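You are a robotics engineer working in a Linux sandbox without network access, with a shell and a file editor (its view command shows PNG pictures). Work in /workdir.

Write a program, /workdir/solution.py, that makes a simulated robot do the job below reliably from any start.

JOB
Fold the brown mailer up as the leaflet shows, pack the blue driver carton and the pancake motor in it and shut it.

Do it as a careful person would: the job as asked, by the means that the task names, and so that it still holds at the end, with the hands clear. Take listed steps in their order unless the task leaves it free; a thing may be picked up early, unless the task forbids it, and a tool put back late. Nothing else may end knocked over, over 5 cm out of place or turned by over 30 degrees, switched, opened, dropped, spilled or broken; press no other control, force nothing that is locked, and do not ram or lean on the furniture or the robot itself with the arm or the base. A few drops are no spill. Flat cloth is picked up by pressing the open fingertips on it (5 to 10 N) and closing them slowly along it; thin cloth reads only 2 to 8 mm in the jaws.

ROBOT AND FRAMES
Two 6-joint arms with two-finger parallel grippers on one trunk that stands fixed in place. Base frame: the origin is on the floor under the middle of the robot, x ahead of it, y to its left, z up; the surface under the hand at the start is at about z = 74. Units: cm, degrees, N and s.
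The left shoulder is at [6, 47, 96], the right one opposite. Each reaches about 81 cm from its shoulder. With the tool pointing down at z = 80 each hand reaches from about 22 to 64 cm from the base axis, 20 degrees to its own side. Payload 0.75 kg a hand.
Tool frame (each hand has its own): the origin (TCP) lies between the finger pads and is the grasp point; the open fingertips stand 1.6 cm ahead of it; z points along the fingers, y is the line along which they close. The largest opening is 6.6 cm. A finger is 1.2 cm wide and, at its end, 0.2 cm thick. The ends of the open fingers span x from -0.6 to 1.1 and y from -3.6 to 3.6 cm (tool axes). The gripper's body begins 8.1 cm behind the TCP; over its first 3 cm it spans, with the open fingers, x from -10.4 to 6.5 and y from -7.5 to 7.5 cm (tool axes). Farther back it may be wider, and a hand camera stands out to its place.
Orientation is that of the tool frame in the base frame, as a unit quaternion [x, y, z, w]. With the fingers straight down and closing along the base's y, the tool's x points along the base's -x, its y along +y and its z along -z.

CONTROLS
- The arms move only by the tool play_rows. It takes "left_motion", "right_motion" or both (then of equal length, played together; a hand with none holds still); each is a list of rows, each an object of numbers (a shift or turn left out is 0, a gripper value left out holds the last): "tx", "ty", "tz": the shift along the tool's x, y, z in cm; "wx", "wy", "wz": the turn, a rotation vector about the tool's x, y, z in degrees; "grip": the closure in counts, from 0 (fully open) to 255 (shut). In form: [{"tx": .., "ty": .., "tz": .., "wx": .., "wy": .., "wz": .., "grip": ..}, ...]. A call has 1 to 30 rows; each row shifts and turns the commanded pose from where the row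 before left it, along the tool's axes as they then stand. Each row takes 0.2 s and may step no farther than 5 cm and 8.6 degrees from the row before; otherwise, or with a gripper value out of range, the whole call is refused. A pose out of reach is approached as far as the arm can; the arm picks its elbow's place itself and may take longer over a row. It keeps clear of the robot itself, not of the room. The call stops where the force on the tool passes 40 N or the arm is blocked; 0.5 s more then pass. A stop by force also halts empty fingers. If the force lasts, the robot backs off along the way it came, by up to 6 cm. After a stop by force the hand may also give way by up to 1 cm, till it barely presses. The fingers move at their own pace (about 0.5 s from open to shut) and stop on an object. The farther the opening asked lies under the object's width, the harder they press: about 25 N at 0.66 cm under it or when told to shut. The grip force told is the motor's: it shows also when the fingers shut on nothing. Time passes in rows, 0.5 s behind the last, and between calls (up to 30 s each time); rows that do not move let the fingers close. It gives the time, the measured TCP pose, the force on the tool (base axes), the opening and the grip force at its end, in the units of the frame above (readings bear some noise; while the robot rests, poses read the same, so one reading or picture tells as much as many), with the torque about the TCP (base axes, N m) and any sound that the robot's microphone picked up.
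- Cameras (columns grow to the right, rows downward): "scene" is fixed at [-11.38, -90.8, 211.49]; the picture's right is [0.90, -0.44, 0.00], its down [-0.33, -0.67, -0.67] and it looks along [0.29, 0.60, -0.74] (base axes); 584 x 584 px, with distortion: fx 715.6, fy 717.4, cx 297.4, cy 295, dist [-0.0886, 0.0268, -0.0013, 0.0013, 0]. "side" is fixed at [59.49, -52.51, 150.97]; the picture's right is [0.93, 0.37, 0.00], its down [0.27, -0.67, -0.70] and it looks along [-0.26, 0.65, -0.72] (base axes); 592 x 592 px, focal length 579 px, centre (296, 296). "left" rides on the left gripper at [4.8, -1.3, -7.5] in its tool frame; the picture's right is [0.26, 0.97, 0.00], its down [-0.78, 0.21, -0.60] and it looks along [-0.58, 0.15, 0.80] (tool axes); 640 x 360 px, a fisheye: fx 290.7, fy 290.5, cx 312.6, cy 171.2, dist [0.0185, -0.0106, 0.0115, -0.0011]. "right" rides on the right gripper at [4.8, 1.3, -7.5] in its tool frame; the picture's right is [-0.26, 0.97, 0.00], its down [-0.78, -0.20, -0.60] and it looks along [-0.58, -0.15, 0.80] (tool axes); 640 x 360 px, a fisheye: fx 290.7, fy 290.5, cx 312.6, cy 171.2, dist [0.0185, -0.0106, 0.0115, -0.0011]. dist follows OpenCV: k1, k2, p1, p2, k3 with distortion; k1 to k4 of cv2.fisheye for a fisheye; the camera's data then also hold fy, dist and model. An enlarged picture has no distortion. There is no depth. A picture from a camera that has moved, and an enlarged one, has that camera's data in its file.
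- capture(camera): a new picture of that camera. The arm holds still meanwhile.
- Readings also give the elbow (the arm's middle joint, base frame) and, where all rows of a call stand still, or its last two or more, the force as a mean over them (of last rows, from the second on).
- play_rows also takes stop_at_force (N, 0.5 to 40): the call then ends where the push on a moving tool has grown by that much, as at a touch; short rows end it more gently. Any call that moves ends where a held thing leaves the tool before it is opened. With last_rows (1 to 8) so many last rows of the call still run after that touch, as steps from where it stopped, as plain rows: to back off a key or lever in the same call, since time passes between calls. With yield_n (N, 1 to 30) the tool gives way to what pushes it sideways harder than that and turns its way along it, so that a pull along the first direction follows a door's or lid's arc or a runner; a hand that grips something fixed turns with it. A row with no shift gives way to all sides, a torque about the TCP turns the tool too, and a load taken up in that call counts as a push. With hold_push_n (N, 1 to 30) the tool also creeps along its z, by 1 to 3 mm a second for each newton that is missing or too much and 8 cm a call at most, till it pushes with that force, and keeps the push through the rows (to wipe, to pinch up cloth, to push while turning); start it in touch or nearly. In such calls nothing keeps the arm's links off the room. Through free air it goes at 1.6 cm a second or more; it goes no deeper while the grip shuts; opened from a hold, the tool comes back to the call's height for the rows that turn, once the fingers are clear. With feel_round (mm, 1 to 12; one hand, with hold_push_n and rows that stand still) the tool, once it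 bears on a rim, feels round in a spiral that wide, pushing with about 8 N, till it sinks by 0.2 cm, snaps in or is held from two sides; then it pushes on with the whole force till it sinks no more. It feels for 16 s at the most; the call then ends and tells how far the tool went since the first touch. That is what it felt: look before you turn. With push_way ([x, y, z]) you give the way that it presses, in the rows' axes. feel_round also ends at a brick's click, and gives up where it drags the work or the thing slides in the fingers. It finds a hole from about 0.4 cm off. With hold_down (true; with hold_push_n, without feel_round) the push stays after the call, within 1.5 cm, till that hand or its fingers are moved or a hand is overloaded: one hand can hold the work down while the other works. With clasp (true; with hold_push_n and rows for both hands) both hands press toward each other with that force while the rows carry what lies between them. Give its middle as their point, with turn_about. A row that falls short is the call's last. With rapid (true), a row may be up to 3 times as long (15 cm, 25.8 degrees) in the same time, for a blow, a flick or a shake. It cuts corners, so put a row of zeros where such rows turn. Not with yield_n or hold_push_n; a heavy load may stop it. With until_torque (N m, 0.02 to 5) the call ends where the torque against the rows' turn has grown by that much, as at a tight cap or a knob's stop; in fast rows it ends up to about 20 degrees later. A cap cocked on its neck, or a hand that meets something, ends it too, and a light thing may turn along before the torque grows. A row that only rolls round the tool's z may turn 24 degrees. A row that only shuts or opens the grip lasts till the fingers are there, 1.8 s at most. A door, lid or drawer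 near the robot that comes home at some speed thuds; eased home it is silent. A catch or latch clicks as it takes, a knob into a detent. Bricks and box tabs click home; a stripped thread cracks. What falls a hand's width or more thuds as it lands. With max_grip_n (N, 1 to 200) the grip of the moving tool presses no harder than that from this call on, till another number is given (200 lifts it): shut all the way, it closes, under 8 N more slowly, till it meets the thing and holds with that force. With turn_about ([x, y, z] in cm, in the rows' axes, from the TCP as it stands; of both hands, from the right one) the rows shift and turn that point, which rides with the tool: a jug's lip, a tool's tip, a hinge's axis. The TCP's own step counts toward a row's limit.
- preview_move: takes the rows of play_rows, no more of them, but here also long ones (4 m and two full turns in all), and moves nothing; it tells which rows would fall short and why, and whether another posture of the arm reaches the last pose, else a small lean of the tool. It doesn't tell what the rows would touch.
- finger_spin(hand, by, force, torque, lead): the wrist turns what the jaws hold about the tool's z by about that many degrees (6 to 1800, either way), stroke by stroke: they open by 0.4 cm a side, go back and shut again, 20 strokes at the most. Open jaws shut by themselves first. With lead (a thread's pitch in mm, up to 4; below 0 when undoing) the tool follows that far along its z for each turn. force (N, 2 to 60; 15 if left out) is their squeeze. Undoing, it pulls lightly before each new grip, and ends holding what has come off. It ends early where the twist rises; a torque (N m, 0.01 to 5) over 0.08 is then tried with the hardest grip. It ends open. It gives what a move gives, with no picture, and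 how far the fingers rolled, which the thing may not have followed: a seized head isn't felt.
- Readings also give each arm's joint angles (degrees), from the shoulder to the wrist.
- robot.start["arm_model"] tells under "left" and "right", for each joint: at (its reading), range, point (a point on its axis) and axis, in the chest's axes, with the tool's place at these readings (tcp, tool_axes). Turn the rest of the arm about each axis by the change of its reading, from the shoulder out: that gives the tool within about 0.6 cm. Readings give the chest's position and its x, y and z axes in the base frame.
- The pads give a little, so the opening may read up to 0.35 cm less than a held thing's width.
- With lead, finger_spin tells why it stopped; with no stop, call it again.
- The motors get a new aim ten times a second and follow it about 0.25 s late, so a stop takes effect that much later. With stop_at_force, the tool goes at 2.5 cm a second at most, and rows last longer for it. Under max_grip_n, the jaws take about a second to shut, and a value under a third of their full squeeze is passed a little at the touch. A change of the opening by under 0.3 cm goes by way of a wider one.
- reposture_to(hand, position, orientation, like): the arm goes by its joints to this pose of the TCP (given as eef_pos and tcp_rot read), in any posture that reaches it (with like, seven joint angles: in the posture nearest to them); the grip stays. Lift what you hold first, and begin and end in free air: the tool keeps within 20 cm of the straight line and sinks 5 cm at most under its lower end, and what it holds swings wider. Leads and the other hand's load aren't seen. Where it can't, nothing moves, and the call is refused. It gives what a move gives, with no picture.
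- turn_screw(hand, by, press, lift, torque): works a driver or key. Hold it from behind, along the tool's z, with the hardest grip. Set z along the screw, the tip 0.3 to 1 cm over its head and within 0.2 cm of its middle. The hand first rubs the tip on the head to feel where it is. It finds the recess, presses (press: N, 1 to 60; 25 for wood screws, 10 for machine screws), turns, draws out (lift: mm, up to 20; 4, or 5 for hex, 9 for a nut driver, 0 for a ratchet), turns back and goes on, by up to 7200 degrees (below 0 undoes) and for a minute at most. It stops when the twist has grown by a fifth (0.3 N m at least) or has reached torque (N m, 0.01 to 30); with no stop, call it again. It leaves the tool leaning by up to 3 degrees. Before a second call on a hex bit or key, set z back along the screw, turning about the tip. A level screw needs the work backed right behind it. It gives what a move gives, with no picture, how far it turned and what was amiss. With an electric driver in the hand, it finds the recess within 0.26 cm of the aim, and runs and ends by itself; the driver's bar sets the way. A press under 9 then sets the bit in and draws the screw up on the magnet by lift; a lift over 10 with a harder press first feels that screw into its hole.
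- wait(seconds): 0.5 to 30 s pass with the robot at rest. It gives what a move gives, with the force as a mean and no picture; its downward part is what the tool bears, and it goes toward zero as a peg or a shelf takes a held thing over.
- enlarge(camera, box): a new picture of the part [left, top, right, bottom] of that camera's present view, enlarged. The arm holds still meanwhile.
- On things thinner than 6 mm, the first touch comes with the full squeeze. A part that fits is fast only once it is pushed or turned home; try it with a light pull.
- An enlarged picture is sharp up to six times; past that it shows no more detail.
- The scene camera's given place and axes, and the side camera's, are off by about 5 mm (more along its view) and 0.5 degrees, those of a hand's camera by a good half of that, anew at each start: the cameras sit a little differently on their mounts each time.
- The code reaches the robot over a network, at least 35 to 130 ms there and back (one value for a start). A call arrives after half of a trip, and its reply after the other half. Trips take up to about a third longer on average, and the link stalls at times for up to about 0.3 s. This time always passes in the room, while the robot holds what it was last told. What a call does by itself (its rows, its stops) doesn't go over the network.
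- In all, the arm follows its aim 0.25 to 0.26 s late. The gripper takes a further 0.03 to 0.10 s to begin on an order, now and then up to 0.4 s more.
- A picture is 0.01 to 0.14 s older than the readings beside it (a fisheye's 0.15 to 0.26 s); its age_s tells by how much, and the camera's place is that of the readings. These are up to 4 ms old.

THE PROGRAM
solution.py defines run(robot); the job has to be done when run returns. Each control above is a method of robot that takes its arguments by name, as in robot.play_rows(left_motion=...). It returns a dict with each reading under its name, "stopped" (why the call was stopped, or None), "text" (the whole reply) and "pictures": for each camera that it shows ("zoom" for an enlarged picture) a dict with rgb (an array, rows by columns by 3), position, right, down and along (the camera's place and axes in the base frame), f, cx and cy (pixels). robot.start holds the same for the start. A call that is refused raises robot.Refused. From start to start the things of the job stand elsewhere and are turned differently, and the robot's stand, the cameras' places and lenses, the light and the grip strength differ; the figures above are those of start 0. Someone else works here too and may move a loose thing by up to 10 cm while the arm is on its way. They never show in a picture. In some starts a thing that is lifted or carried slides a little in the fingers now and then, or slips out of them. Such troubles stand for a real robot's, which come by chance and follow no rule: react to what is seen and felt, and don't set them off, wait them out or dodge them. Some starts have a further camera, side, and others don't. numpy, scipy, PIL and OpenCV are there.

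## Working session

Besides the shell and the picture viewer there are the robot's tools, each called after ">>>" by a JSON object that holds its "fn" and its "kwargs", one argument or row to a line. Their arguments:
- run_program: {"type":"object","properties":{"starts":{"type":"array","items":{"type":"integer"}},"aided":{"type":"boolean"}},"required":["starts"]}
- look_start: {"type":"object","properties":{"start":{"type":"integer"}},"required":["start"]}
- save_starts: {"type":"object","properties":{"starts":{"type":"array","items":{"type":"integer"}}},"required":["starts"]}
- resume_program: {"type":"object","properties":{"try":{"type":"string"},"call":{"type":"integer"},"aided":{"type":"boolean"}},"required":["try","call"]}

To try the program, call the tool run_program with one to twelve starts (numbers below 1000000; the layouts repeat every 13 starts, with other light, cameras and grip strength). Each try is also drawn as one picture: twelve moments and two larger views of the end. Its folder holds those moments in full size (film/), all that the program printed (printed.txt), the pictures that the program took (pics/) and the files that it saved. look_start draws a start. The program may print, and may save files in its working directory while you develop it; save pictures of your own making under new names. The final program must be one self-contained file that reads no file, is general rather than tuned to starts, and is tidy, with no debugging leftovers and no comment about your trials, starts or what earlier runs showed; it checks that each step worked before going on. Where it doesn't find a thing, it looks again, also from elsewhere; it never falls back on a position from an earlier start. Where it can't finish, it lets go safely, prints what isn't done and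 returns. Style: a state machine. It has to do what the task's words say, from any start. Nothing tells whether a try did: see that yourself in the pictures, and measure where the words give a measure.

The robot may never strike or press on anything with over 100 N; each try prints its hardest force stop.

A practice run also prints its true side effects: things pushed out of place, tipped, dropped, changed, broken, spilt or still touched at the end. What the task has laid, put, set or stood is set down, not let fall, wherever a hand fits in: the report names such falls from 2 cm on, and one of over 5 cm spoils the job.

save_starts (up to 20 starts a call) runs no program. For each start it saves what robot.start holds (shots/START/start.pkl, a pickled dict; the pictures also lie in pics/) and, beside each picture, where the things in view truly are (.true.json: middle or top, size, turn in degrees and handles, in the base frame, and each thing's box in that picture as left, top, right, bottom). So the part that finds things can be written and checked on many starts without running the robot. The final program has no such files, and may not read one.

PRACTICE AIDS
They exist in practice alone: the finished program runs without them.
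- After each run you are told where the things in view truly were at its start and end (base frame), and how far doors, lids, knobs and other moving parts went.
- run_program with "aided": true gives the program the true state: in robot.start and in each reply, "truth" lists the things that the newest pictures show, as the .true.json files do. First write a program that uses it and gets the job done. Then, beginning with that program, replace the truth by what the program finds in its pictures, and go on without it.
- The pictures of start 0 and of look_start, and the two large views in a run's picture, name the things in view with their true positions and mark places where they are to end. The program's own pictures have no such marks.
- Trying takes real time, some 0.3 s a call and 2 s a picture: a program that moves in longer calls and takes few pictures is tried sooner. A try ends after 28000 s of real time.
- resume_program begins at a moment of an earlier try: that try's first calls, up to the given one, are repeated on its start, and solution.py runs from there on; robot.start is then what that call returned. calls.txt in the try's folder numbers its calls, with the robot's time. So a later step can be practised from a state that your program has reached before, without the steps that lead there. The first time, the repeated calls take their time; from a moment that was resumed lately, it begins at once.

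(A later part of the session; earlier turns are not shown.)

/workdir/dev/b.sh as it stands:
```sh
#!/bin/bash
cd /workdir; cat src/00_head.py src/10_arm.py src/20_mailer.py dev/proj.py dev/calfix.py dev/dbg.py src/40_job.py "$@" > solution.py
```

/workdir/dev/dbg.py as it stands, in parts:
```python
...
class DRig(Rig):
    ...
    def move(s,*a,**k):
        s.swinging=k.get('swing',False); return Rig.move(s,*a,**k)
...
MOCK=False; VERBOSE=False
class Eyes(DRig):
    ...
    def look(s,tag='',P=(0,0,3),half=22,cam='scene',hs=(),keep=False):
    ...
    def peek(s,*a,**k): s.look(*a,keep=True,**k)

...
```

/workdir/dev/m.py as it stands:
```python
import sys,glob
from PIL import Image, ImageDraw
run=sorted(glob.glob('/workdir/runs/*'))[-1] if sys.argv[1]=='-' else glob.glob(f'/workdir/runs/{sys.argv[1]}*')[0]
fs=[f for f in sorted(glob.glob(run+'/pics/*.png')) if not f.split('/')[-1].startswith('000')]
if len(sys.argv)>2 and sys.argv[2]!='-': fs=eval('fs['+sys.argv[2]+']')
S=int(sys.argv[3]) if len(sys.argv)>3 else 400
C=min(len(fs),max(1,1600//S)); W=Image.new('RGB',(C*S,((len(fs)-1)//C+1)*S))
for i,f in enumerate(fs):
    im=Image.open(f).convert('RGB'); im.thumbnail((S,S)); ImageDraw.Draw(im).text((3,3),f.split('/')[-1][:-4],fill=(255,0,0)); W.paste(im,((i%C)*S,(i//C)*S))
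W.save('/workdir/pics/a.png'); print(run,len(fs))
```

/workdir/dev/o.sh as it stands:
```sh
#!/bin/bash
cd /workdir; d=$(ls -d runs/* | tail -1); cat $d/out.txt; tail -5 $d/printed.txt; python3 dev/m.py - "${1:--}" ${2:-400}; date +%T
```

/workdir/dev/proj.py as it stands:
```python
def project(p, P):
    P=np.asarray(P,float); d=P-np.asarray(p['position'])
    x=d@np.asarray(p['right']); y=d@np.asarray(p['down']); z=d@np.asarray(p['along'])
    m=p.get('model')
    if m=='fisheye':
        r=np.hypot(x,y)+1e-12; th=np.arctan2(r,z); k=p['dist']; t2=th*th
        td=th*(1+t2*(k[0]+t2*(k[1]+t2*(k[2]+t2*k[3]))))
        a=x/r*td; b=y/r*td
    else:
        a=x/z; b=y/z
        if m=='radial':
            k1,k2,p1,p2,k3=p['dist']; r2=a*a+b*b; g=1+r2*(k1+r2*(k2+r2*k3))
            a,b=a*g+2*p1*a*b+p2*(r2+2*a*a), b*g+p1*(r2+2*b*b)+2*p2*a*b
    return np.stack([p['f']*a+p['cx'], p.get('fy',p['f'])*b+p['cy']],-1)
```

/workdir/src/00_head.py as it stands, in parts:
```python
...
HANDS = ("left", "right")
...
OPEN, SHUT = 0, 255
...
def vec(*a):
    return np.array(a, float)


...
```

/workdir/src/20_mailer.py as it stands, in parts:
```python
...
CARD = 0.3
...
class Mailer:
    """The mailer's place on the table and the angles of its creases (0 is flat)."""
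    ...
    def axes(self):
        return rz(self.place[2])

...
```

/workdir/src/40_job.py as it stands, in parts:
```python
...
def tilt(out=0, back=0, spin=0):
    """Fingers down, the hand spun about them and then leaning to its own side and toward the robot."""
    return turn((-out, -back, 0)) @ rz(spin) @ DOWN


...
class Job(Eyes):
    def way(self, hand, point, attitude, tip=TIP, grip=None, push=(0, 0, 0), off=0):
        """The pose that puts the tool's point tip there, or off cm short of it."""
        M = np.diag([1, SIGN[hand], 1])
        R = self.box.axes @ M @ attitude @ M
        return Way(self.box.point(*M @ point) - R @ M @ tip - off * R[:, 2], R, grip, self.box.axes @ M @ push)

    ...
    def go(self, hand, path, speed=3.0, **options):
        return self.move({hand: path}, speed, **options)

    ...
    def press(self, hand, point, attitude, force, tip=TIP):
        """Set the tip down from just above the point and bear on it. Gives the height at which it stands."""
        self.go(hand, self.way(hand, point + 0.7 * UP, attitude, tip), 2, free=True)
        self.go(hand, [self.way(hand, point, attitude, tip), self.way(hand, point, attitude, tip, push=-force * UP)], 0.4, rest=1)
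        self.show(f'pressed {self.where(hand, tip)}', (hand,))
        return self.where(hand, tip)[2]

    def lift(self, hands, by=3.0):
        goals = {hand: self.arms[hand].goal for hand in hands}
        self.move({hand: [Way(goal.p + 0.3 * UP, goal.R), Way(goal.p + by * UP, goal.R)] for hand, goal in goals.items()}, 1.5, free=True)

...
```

View /workdir/pics/a.png

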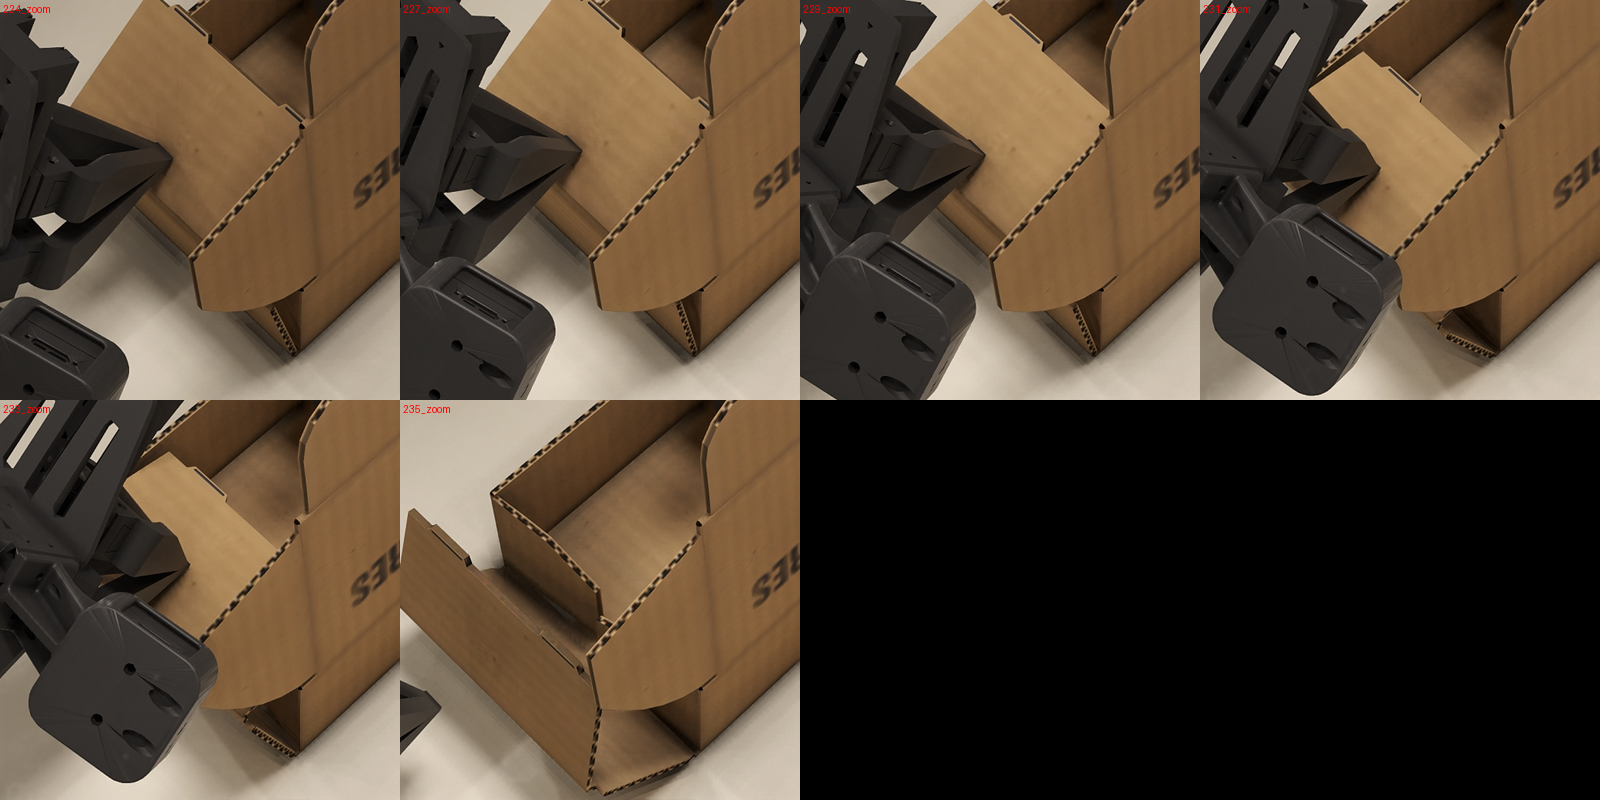

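```bash
cd /workdir && cat > dev/r.py <<'E'

def run(robot):
    j=Job(robot); j.look('start',(0,0,3),10)
    if MOCK:
        j.box=Mailer(35,0,0,{'front':88,'back':88,'lid':4,'right inner':26,**{f'{a} {b} ear':88 for a in HANDS for b in ('front','back')}})
        j.move({'left':j.way('left',(-1.2,2,1),tilt(20,4,90),grip=SHUT),'right':j.way('right',(0,27,7),tilt(8,0,12))},swing=True)
    j.lift(['left'],2); j.go('left',j.way('left',(-1.5,1.5,2),tilt(17,9,90)),free=True)
    j.press('left',vec(-1.5,1.5,CARD),tilt(17,9,90),18)
    j.moving={'right outer','right top','right inner'}
    hand='right'; P=(0,-9,5); self=j
    held=j.arms['left'].goal
    def brace(f): return held._replace(push=j.box.axes@vec(0,-f,-18))
    j.look('held',P,8)
    def at(v,z,out,inward=0,down=0): return self.way(hand,(-1.5,v,z),tilt(out,8),grip=SHUT,push=(0,-inward,-down))
    self.go(hand, at(26, 10, 50), 4, free=True, swing=True)
    self.go(hand, [at(24, 1.6, 50), at(21.5, 1.2, 50)], 2, free=True)
    self.go(hand, [at(18.7,1.4,50),at(17.2,3,52),at(16.1,4.9,55),at(14.3,6.8,55,1),at(11.9,8,55,2),at(9.3,8.4,52,2)], 0.6)
    self.peek('up', P, 8, hs=HANDS)
    for a in ((8.6,8.3,50,6,1),(8.3,8.1,48,10,3),(8.0,7.9,45,12,5),(7.7,7.4,40,11,6),(7.5,6.9,32,8,7)):
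        self.move({hand:at(*a),'left':brace(.7*a[3])},0.2,rest=5)
        self.peek(str(a), P, 8, hs=HANDS)
E
dev/b.sh dev/r.py; python3 dev/mock.py | grep -v '^\[' | cut -c1-190 | tail -7
```

```text
8  [ 39  23 126 110  34 -61] r rail-table 0.9
9  [ 58  40  93   3  28 146] [ 41  23 124 107  31 -57] l fingers-front 0.7
10  [ 58  40  93   3  28 146] [ 42  23 123 104  29 -53] l fingers-front 0.7
11  [ 58  40  93   3  28 146] [ 43  23 122  98  26 -46] l fingers-front 0.7
12  [ 58  40  93   3  28 146] [ 45  23 119  83  21 -31] l fingers-front 0.7
13  [ 58  40  93   3  28 146] [ 48  23 114  50  19   4] l fingers-front 0.7
time 34 calls 13
```

>>> {"fn": "resume_program", "kwargs": {
  "try": "075_start7",
  "call": 176,
  "aided": true
}}

```text
start 7: the program ran to its end; ended at 393 s after 20 calls; force stops 0; side effects: spares box is still touched; spares box right inner is still touched; picture: runs/077_start7/film.png
truly, at the start (base frame, cm): brown mailer middle [30.1, 9.2, 74.1], turned -80.0 degrees; blue driver carton middle [46.9, 43.0, 74.9], turned -20.0 degrees; brown mailer inside top [30.5, 9.3, 74.3], turned -80.0 degrees; pancake motor middle [35.3, -25.2, 74.9], turned -84.0 degrees; brown mailer left lid wing middle [45.8, 23.3, 74.1], turned to 0.0 degrees (shut 90.0, open 0.0); brown mailer right outer wall middle [32.4, -3.6, 74.1], turned to -0.0 degrees (shut 90.0, open 0.0); brown mailer right front ear middle [23.5, -4.3, 74.1], turned to -0.0 degrees (shut 90.0, open 0.0); brown mailer right wall top middle [33.0, -7.0, 74.1], turned to 0.0 degrees (shut 90.0, open 0.0); brown mailer left back ear middle [36.7, 22.7, 74.1], turned to 0.0 degrees (shut 90.0, open 0.0); brown mailer right inner wall middle [33.7, -10.4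, 74.1], turned to 0.0 degrees (shut 90.0, open 0.0); brown mailer front wall middle [21.2, 7.6, 74.1], turned to 0.0 degrees (shut 90.0, open 0.0); brown mailer right back ear middle [41.0, -1.1, 74.1], turned to 0.0 degrees (shut 90.0, open 0.0); brown mailer left inner wall middle [26.5, 28.8, 74.1], turned to 0.0 degrees (shut 90.0, open 0.0); brown mailer left wall top middle [27.2, 25.4, 74.1], turned to 0.0 degrees (shut 90.0, open 0.0); brown mailer back wall middle [39.0, 10.8, 74.1], turned to -0.0 degrees (shut 90.0, open 0.0); brown mailer left outer wall middle [27.8, 22.0, 74.1], turned to -0.0 degrees (shut 90.0, open 0.0)
truly, at the end (base frame, cm): brown mailer middle [34.9, 1.2, 74.1], turned -89.0 degrees; blue driver carton middle [46.9, 43.0, 74.9], turned -20.0 degrees; brown mailer inside top [35.3, 1.2, 74.3], turned -89.0 degrees; pancake motor middle [35.1, -43.0, 74.9], turned -84.0 degrees; brown mailer right inner wall middle [35.0, -5.4, 80.5], turned to 87.4 degrees (shut 90.0, open 0.0); brown mailer right wall top middle [35.1, -8.5, 80.8], turned to 13.2 degrees (shut 90.0, open 0.0); brown mailer front wall middle [29.0, 1.1, 77.3], turned to 90.5 degrees (shut 90.0, open 0.0); brown mailer right front ear middle [31.8, -7.9, 77.1], turned to 100.2 degrees (shut 90.0, open 0.0); brown mailer right outer wall middle [35.1, -8.6, 77.3], turned to 90.4 degrees (shut 90.0, open 0.0); brown mailer back wall middle [41.0, 1.3, 77.3], turned to 86.4 degrees (shut 90.0, open 0.0); brown mailer right back ear middle [38.5, -8.2, 77.3], turned to 90.6 degrees (shut 90.0, open 0.0); brown mailer left front ear middle [31.5, 10.8, 77.1], turned to 86.5 degrees (shut 90.0, open 0.0); brown mailer left back ear middle [38.2, 10.9, 77.3], turned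 to 86.6 degrees (shut 90.0, open 0.0); brown mailer right lid wing middle [41.2, -9.7, 86.2], turned to 1.3 degrees (shut 90.0, open 0.0); brown mailer left outer wall middle [34.6, 14.2, 74.1], turned to 0.0 degrees (shut 90.0, open 0.0); brown mailer lid middle [41.1, 1.3, 86.2], turned to 4.8 degrees (shut 90.0, open 0.0)
truly, parts that move: brown mailer left lid wing turns from 90 (shut) to 0 (open) degrees: 0 at the start, 0 to 1 on the way, 1 at the end; brown mailer right outer wall turns from 90 (shut) to 0 (open) degrees: -0 at the start, -0 to 90.6 on the way, 90.4 at the end; brown mailer right front ear turns from 90 (shut) to 0 (open) degrees: -0 at the start, -0 to 100.3 on the way, 100.2 at the end; brown mailer right wall top turns from 90 (shut) to 0 (open) degrees: 0 at the start, 0 to 14.8 on the way, 13.2 at the end; brown mailer left back ear turns from 90 (shut) to 0 (open) degrees: 0 at the start, 0 to 86.6 on the way, 86.6 at the end; brown mailer right inner wall turns from 90 (shut) to 0 (open) degrees: 0 at the start, 0 to 87.4 on the way, 87.4 at the end; brown mailer front wall turns from 90 (shut) to 0 (open) degrees: 0 at the start, 0 to 90.7 on the way, 90.5 at the end; brown mailer right back ear turns from 90 (shut) to 0 (open) degrees: 0 at the start, 0 to 93.7 on the way, 90.6 at the end
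```

```bash
cd /workdir && dev/o.sh 3: 400 | sed -E 's/Lbe=[^R]*//' | cut -c1-260
```

```text
[1 364s] start | box [35.4, 0.6, 74.1] 1.0 t0 B=88.0 F=90.7 Rfe=100.3 Ri=26.2 Rt=1.1
[5 370s] pressed [-1.38  1.16  0.45] | l e=[ 0.12 -0.32  0.14] F=[ 0  1 24] 
[6 370s] held | box [34.9, 1.3, 74.1] 1.0 t0 B=86.5 F=90.5 Rbe=88.0 Rfe=100.2 Ri=25.9
[10 381s] up | l e=[ 0.13 -0.32  0.14] F=[ 0  2 23] | r e=[-0.08  0.21  0.16] F=[ 1  0 -6] | box [34.9, 1.3, 74.1] 1.0 t0 B=86.5 F=90.5 Rbe=89.6 Rfe=100.2 Ri=31.3 Ro=89.9 Rt=4.0
[12 383s] (8.6, 8.3, 50, 6, 1) | l e=[ 0.12 -0.34  0.14] F=[-1  7 23] | r e=[-0.13  0.4   0.27] F=[ 1 -4 -5] | box [34.9, 1.3, 74.1] 1.0 t0 B=86.5 F=90.5 Rbe=93.0 Rfe=100.2 Ri=41.4 Ro=90.5 Rt=9.9
[14 386s] (8.3, 8.1, 48, 10, 3) | l e=[ 0.12 -0.35  0.14] F=[-1  9 22] | r e=[-0.45  0.92  0.57] F=[ 1 -3 -3] | box [34.9, 1.2, 74.1] 1.0 t0 B=86.4 F=90.5 Rbe=93.3 Rfe=100.2 Ri=48.3 Ro=90.6 Rt=11.9
[16 388s] (8.0, 7.9, 45, 12, 5) | l e=[ 0.12 -0.36  0.14] F=[-2 10 21] | r e=[-0.68  1.04  0.47] F=[ 2 -3 -2] | box [34.9, 1.2, 74.1] 1.0 t0 B=86.4 F=90.5 Rbe=93.2 Rfe=100.2 Ri=55.0 Ro=90.5 Rt=14.3
[18 390s] (7.7, 7.4, 40, 11, 6) | l e=[ 0.12 -0.37  0.14] F=[-1  9 21] | r e=[-0.75  1.03  0.29] F=[-2 -6  5] | box [34.9, 1.2, 74.1] 1.0 t0 B=86.4 F=90.5 Rbe=93.7 Rfe=100.2 Ri=69.1 Ro=90.5 Rt=14.8
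[20 393s] (7.5, 6.9, 32, 8, 7) | l e=[ 0.13 -0.37  0.14] F=[-2  7 25] | r e=[-0.75  0.81 -0.07] F=[-2 -5  4] | box [34.9, 1.2, 74.1] 1.0 t0 B=86.4 F=90.5 Rbe=90.6 Rfe=100.2 Ri=87.4 Ro=90.4 Rt=13.2
/workdir/runs/077_start7 6
00:52:20
```

View /workdir/pics/a.png

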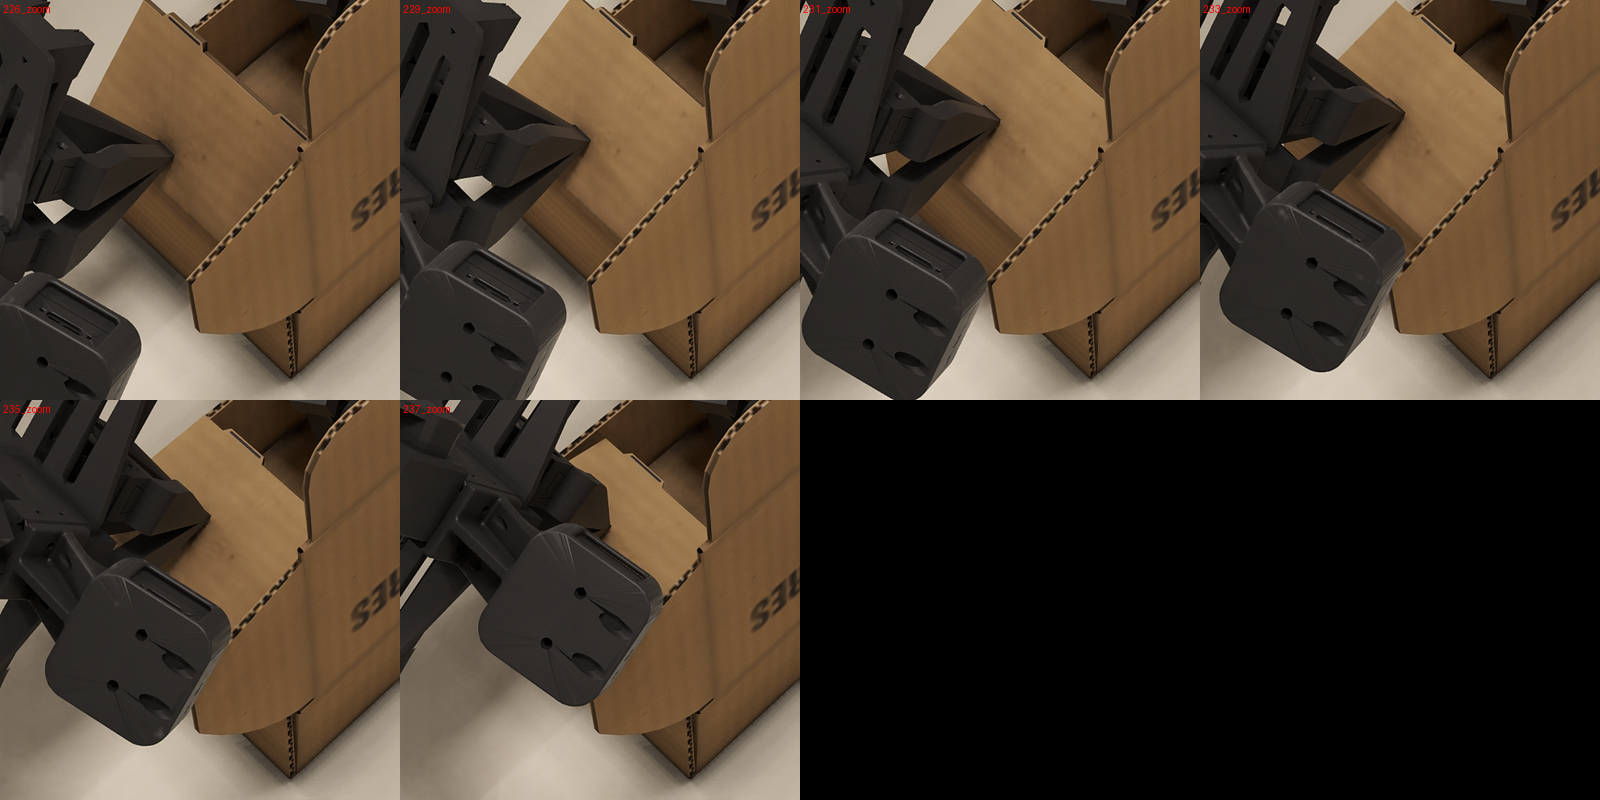

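```bash
cd /workdir && ls && ls src dev && cat src/00_head.py src/10_arm.py src/20_mailer.py
```

```text
dev
pics
runs
shots
solution.py
src
start0
dev:
L.py
L2.py
b.sh
cal_all.pkl
calfix.py
cam.py
dbg.py
e1.py
e10.py
e11.py
e2.py
e3.py
e4.py
e5.py
e6.py
e7.py
e8.py
e9.py
geo.py
kin.py
lib0.py
lib1.py
m.py
mock.py
model.py
o.sh
ov.py
proj.py
r.py
s1.py
s2.py
s3.py
t1.py
t2.py
t3.py
t4.py
t5.py

src:
00_head.py
10_arm.py
20_mailer.py
40_job.py
from collections import namedtuple

import cv2
import numpy as np
from scipy.spatial.transform import Rotation

TABLE = 74.0
HANDS = ("left", "right")
SIGN = {"left": 1, "right": -1}
OPEN, SHUT = 0, 255


class Trouble(Exception):
    """A step did not work out."""


# ---------------------------------------------------------------- geometry

def vec(*a):
    return np.array(a, float)


def unit(v):
    v = np.asarray(v, float)
    return v / np.linalg.norm(v)


def turn(v):
    """Rotation matrix of a rotation vector in degrees."""
    return cv2.Rodrigues(np.radians(np.asarray(v, float)))[0]


def turn_of(R):
    return np.degrees(Rotation.from_matrix(R).as_rotvec())


def rx(a):
    return turn((a, 0, 0))


def ry(a):
    return turn((0, a, 0))


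def rz(a):
    return turn((0, 0, a))


def cos(a):
    return np.cos(np.radians(a))


def sin(a):
    return np.sin(np.radians(a))


def wrap(a):
    return (a + 180) % 360 - 180


def skew(v):
    return np.array([[0, -v[2], v[1]], [v[2], 0, -v[0]], [-v[1], v[0], 0]])


DOWN = np.diag([-1.0, 1.0, -1.0])
UP = vec(0, 0, 1)


# ---------------------------------------------------------------- the arms

UPPER_ARM, FOREARM, HAND, KINK = 30.594, 30.0, 20.0, 11.31
FINGER_END = 1.6
SOFTNESS = vec(0.7, 0.2, 0.22, 1.2, 0.5, 3.0)  # degrees for each N m
LIMITS = np.array([[-175, -104, 2, -175, -105, -175], [175, 70, 178, 175, 126, 175]], float)


def shoulder(hand):
    return vec(6, 47 * SIGN[hand], 96)


def links(hand, q):
    """TCP pose, joint axes and points on these axes for joint angles q."""
    m = -SIGN[hand]
    waist = rz(m * q[0])
    fore = waist @ ry(q[1] + q[2])
    rolled = fore @ rz(m * q[3])
    R = rolled @ ry(q[4]) @ rz(m * q[5])
    top = shoulder(hand)
    elbow = top + UPPER_ARM * waist @ vec(sin(q[1] + KINK), 0, cos(q[1] + KINK))
    wrist = elbow + FOREARM * fore[:, 2]
    axes = np.array([m * UP, waist[:, 1], waist[:, 1], m * fore[:, 2], rolled[:, 1], m * R[:, 2]])
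    return wrist + HAND * R[:, 2], R, axes, np.array([top, top, elbow, wrist, wrist, wrist])


def forward(hand, q):
    return links(hand, q)[:2]


def inverse(hand, p, R, near=None):
    m = -SIGN[hand]
    w = p - HAND * R[:, 2] - shoulder(hand)
    heading = np.degrees(np.arctan2(w[1], w[0]))
    bend = np.arccos(np.clip((w @ w - UPPER_ARM ** 2 - FOREARM ** 2) / (2 * UPPER_ARM * FOREARM), -1, 1))
    lean = np.arctan2(np.hypot(w[0], w[1]), w[2]) - np.arctan2(FOREARM * np.sin(bend), UPPER_ARM + FOREARM * np.cos(bend))
    lean, bend = np.degrees(lean) - KINK, np.degrees(bend) + KINK
    M = (rz(heading) @ ry(lean + bend)).T @ R
    a, b, c = np.degrees([np.arctan2(M[1, 2], M[0, 2]), np.arccos(np.clip(M[2, 2], -1, 1)), np.arctan2(M[2, 1], -M[2, 0])])
    if near is None:
        return vec(m * heading, lean, bend, m * a, b, m * c)
    both = [vec(m * heading, lean, bend, m * (a + k), s * b, m * (c + k)) for k, s in ((0, 1), (180, -1))]
    for q in both:
        q[[3, 5]] = near[[3, 5]] + wrap(q[[3, 5]] - near[[3, 5]])
    return min(both, key=lambda q: np.abs(q - near).sum())


def jacobian(hand, q):
    """TCP shift (cm) and turn (degrees) per degree of each joint."""
    p, _, axes, points = links(hand, q)
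    return np.vstack([np.radians(np.cross(axes, p - points)).T, axes.T])


def weight(hand, q):
    """Rough torque of gravity on each joint, in N m."""
    _, R, axes, pts = links(hand, q)
    masses = ((0.8, 0.25 * pts[0] + 0.75 * pts[2], 2), (0.9, (pts[2] + pts[3]) / 2, 3), (1.0, pts[3] + 8 * R[:, 2], 5))
    torque = np.zeros(6)
    for kg, at, n in masses:
        torque[:n] -= 0.0981 * kg * np.cross(axes[:n], at - pts[:n])[:, 2]
    return torque


def true_pose(hand, q, cal):
    """Where the tool really is for joint readings q. cal: joint offsets, camera mount, flex, base."""
    p, R = forward(hand, q + joint_error(hand, q, cal))
    Q = turn(cal[18:21])
    return shoulder(hand) + Q @ (p - shoulder(hand)) + cal[15:18], Q @ R


def joint_error(hand, q, cal):
    return cal[:6] + weight(hand, q) * vec(0, cal[12], cal[13], cal[14], cal[14], 0)


Way = namedtuple("Way", "p R grip push", defaults=(None, np.zeros(3)))


class Arm:
    """One arm: its calibration, and a learnt model of how its soft joints trail their command."""

    def __init__(self, hand, reading):
        self.hand = hand
        self.cal = np.zeros(21)
        self.read(reading)
        self.lag = vec(0.1, 0.17, 0.23, 0.21, 0.27, 0.1, 0.08, 0.055, 0.14, 0.065, 0.45)
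        self.cov = np.diag(np.r_[np.zeros(6), np.full(6, 0.06), 0.015, 0.02, 0.02, 0.03, 0.2] ** 2)
        self.way = np.zeros(6)
        self.run = np.zeros(6)
        self.restart(forward(hand, self.q - self.trail(self.q) @ self.lag), 0.5)

    def read(self, reading):
        self.tcp = vec(*reading[self.hand + "_eef_pos"]), Rotation.from_quat(reading[self.hand + "_tcp_rot"]).as_matrix()
        self.q = inverse(self.hand, *self.tcp, vec(*reading[self.hand + "_joint angles"])[[0, 1, 3, 4, 5, 6]])
        self.gap = reading[self.hand + "_finger_gap"]
        self.force = vec(*reading[self.hand + "_wrist_force"])

    @property
    def pose(self):
        return true_pose(self.hand, self.q, self.cal)

    @property
    def goal(self):
        return Way(*true_pose(self.hand, self.q_goal, self.cal), None, self.push)

    def restart(self, command, doubt):
        """Take up a commanded pose that is known only to within doubt."""
        self.command, self.q_goal, self.push = command, self.q, np.zeros(3)
        self.cov[:6] = 0
        self.cov[:, :6] = 0
        self.cov[:6, :6] = np.eye(6) * doubt ** 2
        self.run[:] = 0

    def joints(self, p, R, near=None):
        """The joint readings at which the tool really has this pose."""
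        Q, top = turn(self.cal[18:21]), shoulder(self.hand)
        q = inverse(self.hand, top + Q.T @ (p - self.cal[15:18] - top), Q.T @ R, near)
        return q - joint_error(self.hand, q, self.cal)

    def trail(self, q):
        """Joint lag as a linear function of self.lag: friction, its growth with load, and sag."""
        g = weight(self.hand, q)
        M = np.zeros((6, 11))
        M[:, :6] = -np.diag(self.way)
        M[1, 6], M[2, 7] = -self.way[1] * abs(g[1]), -self.way[2] * abs(g[2])
        M[1, 8], M[2, 9], M[3, 10], M[4, 10] = g[1:5]
        return M

    def row(self, q, push):
        """The row that brings the joints to q in spite of their lag, pushing with this force at the fingertips."""
        step = q - self.q_goal
        self.way = np.clip(self.way + step / 0.08, -1, 1)
        self.run = np.where(step * self.run < 0, 0, self.run) + step
        self.q_goal, self.push = q, push
        p, R, axes, points = links(self.hand, q)
        wind_up = SOFTNESS * (np.cross(axes, p + FINGER_END * R[:, 2] - points) @ push) / 100
        (p0, R0), (p1, R1) = self.command, forward(self.hand, q - self.trail(q) @ self.lag + wind_up)
        shift, spin = R0.T @ (p1 - p0), turn_of(R0.T @ R1)
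        shift, spin = shift / max(1, np.linalg.norm(shift) / 4.95), spin / max(1, np.linalg.norm(spin) / 8.5)
        self.command = p0 + R0 @ shift, R0 @ turn(spin)
        carry = np.eye(17)
        carry[:3, 3:6] = -np.radians(skew(R0 @ shift))
        self.cov = carry @ self.cov @ carry.T
        return dict(zip(("tx", "ty", "tz", "wx", "wy", "wz"), map(float, np.r_[shift, spin])))

    def learn(self):
        """Kalman update of the commanded pose and the lag from a reading taken in free air."""
        q = inverse(self.hand, *self.command, self.q)
        M, J = self.trail(q), jacobian(self.hand, self.q)
        p, R = forward(self.hand, q + M @ self.lag)
        miss = np.r_[self.tcp[0] - p, turn_of(self.tcp[1] @ R.T)]
        if np.linalg.norm(miss[:3]) > 1:
            self.cov[:6, :6] += np.eye(6)
        H = np.hstack([np.eye(6), J @ M])
        spread = np.where(np.abs(self.run) > 0.3, 0.14, 0.4)
        noise = J @ np.diag(spread ** 2) @ J.T + np.diag(vec(0.02, 0.02, 0.02, 0.08, 0.08, 0.08) ** 2)
        self.cov[:6, :6] += np.eye(6) * 0.02 ** 2
        K = self.cov @ H.T @ np.linalg.inv(H @ self.cov @ H.T + noise)
        x = K @ miss
        self.cov = (np.eye(17) - K @ H) @ self.cov
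        self.command = self.command[0] + x[:3], turn(x[3:6]) @ self.command[1]
        self.lag = self.lag + x[6:]

    def leg(self, q, push, end, swing):
        """The joints along the way from q to end, as a function of the share gone, and that way's size."""
        p, R = true_pose(self.hand, q, self.cal)
        shift, spin = end.p - p, turn_of(R.T @ end.R)
        if swing:
            step = self.joints(end.p, end.R) - q

            def along(s, near=None):
                now = q + s * step
                for _ in range(4):
                    now[:3] += np.linalg.solve(jacobian(self.hand, now)[:3, :3], p + s * shift - true_pose(self.hand, now, self.cal)[0])
                return now, push + s * (end.push - push)

            turns = [forward(self.hand, along(s)[0])[1] for s in np.linspace(0, 1, 6)]
            rate = 5 * max(np.linalg.norm(turn_of(a.T @ b)) for a, b in zip(turns, turns[1:]))
            return along, (np.linalg.norm(shift), max(rate, np.abs(step).max() / 1.5))
        size = max(np.linalg.norm(shift), np.linalg.norm(end.push - push) / 10), np.linalg.norm(spin)
        return lambda s, near: (self.joints(p + s * shift, R @ turn(s * spin), near), push + s * (end.push - push)), size


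class Rig:
    """Both arms, moved through waypoints given as true poses."""

    def __init__(self, robot):
        self.robot = robot
        self.arms = {hand: Arm(hand, robot.start) for hand in HANDS}
        self.heard = ""

    def call(self, name, **arguments):
        reply = getattr(self.robot, name)(**arguments)
        if "left_eef_pos" in reply:
            for arm in self.arms.values():
                arm.read(reply)
        self.heard += " ".join(line for line in reply["text"].split("\n") if "click" in line)
        return reply

    def move(self, paths, speed=3.0, free=False, swing=False, rest=0, **options):
        """Play waypoint lists, in step for both hands.

        speed is in cm a row. free: it ends in the air, so the lag can be learnt. swing: the wrist turns by its joints.
        """
        paths = {hand: path if isinstance(path, list) else [path] for hand, path in paths.items()}
        tracks = {hand: [(self.arms[hand].q_goal, self.arms[hand].push, None)] for hand in paths}
        count = max(map(len, paths.values()))
        for i in range(count):
            ends = {hand: path[min(i, len(path) - 1)] for hand, path in paths.items()}
            legs = {hand: self.arms[hand].leg(*tracks[hand][-1][:2], end, swing) for hand, end in ends.items()}
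            length = max(max(cm / speed, degrees / min(7, 2 + 3 * speed)) for _, (cm, degrees) in legs.values())
            shares = list(np.linspace(0, 1, max(1, int(np.ceil(length))) + 1)[1:])
            if free and i == count - 1 and speed > 1 and length > 0.5:
                shares[-1:] = [1 - k / len(shares) for k in (0.35, 0.12, 0)]
            for hand, (along, _) in legs.items():
                for s in shares:
                    tracks[hand].append(along(s, tracks[hand][-1][0]) + (ends[hand].grip,))
        tracks = {hand: track[1:] + track[-1:] * rest for hand, track in tracks.items()}
        for first in range(0, len(next(iter(tracks.values()))), 30):
            motion = {hand + "_motion": [dict(self.arms[hand].row(q, push), **({} if grip is None else {"grip": int(grip)}))
                                         for q, push, grip in track[first:first + 30]] for hand, track in tracks.items()}
            reply = self.call("play_rows", **motion, **options)
            if reply["stopped"]:
                for arm in self.arms.values():
                    arm.restart(arm.tcp, 1.0)
                raise Trouble(reply["stopped"])
        for hand in paths:
            if "hold_push_n" in options:
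                self.arms[hand].cov[:3, :3] += np.eye(3)
            if free:
                self.arms[hand].learn()


# ---------------------------------------------------------------- the mailer
# Its own axes: u runs from the front wall to the lid, v to the left, z up from the table.

CARD = 0.3
Panel = namedtuple("Panel", "parent pivot axis outline")


def cut_blank():
    panels = {}

    def add(name, parent, pivot, axis, outline):
        panels[name] = Panel(parent, vec(*pivot, 0), vec(*axis, 0), np.array(outline, float))

    def both_halves(half):
        return half + [(u, -v) for u, v in half[::-1] if v]

    add("floor", None, (0, 0), (0, 0), both_halves([(-5.9, 9.83), (5.9, 9.83)]))
    add("front", "floor", (-5.9, 0), (0, 1), both_halves([(-5.9, 9.48), (-12.19, 9.48), (-12.19, 1.05), (-11.45, 0.74), (-11.14, 0)]))
    add("back", "floor", (5.9, 0), (0, -1), both_halves([(5.9, 9.48), (12.23, 9.48)]))
    add("lid", "back", (12.23, 0), (0, -1), both_halves([(12.23, 8.72), (23.65, 8.72)]))
    add("tuck", "lid", (23.65, 0), (0, -1), both_halves([(23.65, 8.27), (27.4, 8.27), (28.4, 8.0), (29.1, 7.3), (29.38, 6.3)]))
    ear = [(6.23, 9.48), (12.03, 9.48), (11.82, 12.55), (10.4, 15.08), (6.65, 15.08), (6.23, 14.62)]
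    inner = [(5.68, 16.82), (5.35, 23.0), (4.28, 23.0), (4.1, 23.33), (2.2, 23.33), (2.03, 23.0)]
    wing = [(12.48, 8.72), (23.07, 8.72), (21.15, 14.15), (17.35, 14.15), (15.4, 12.9), (13.8, 11.5), (12.8, 10.05)]
    for side, m in SIGN.items():
        for name, parent, v, outline in (
                ("front ear", "front", 9.48, [(-u, v) for u, v in ear]),
                ("back ear", "back", 9.48, ear),
                ("outer", "floor", 9.83, [(-6.05, 9.83), (6.05, 9.83), (6.05, 16.14), (-6.05, 16.14)]),
                ("top", side + " outer", 16.14, [(-5.68, 16.14), (5.68, 16.14), (5.68, 16.82), (-5.68, 16.82)]),
                ("inner", side + " top", 16.82, inner + [(-u, v) for u, v in inner[::-1]]),
                ("wing", "lid", 8.72, wing)):
            add(side + " " + name, parent, (0, m * v), (m, 0), [(u, m * w) for u, w in outline])
    return panels


PANELS = cut_blank()
HINGES = list(PANELS)[1:]


class Mailer:
    """The mailer's place on the table and the angles of its creases (0 is flat)."""

    def __init__(self, x, y, yaw, angles=None):
        self.place = vec(x, y, yaw)
        self.angles = {**dict.fromkeys(HINGES, 0.0), **(angles or {})}

    def copy(self, **angles):
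        return Mailer(*self.place, {**self.angles, **angles})

    @property
    def axes(self):
        return rz(self.place[2])

    def point(self, u, v, z):
        return vec(*self.place[:2], TABLE) + self.axes @ vec(u, v, z)

    def frames(self):
        """For each panel the turn and shift that take it from the flat blank to where it is."""
        frames = {"floor": (self.axes, self.point(0, 0, CARD / 2))}
        for name in HINGES:
            panel = PANELS[name]
            R, t = frames[panel.parent]
            Q = turn(panel.axis * self.angles[name])
            frames[name] = R @ Q, t + R @ (panel.pivot - Q @ panel.pivot)
        return frames

    def spot(self, name, u, v, z=0, **angles):
        """Where, in the mailer's axes, the point u, v, z of a flat panel has got to, or would with other angles."""
        R, t = Mailer(0, 0, 0, {**self.angles, **{key.replace("_", " "): a for key, a in angles.items()}}).frames()[name]
        return R @ vec(u, v, z) + t - TABLE * UP
```

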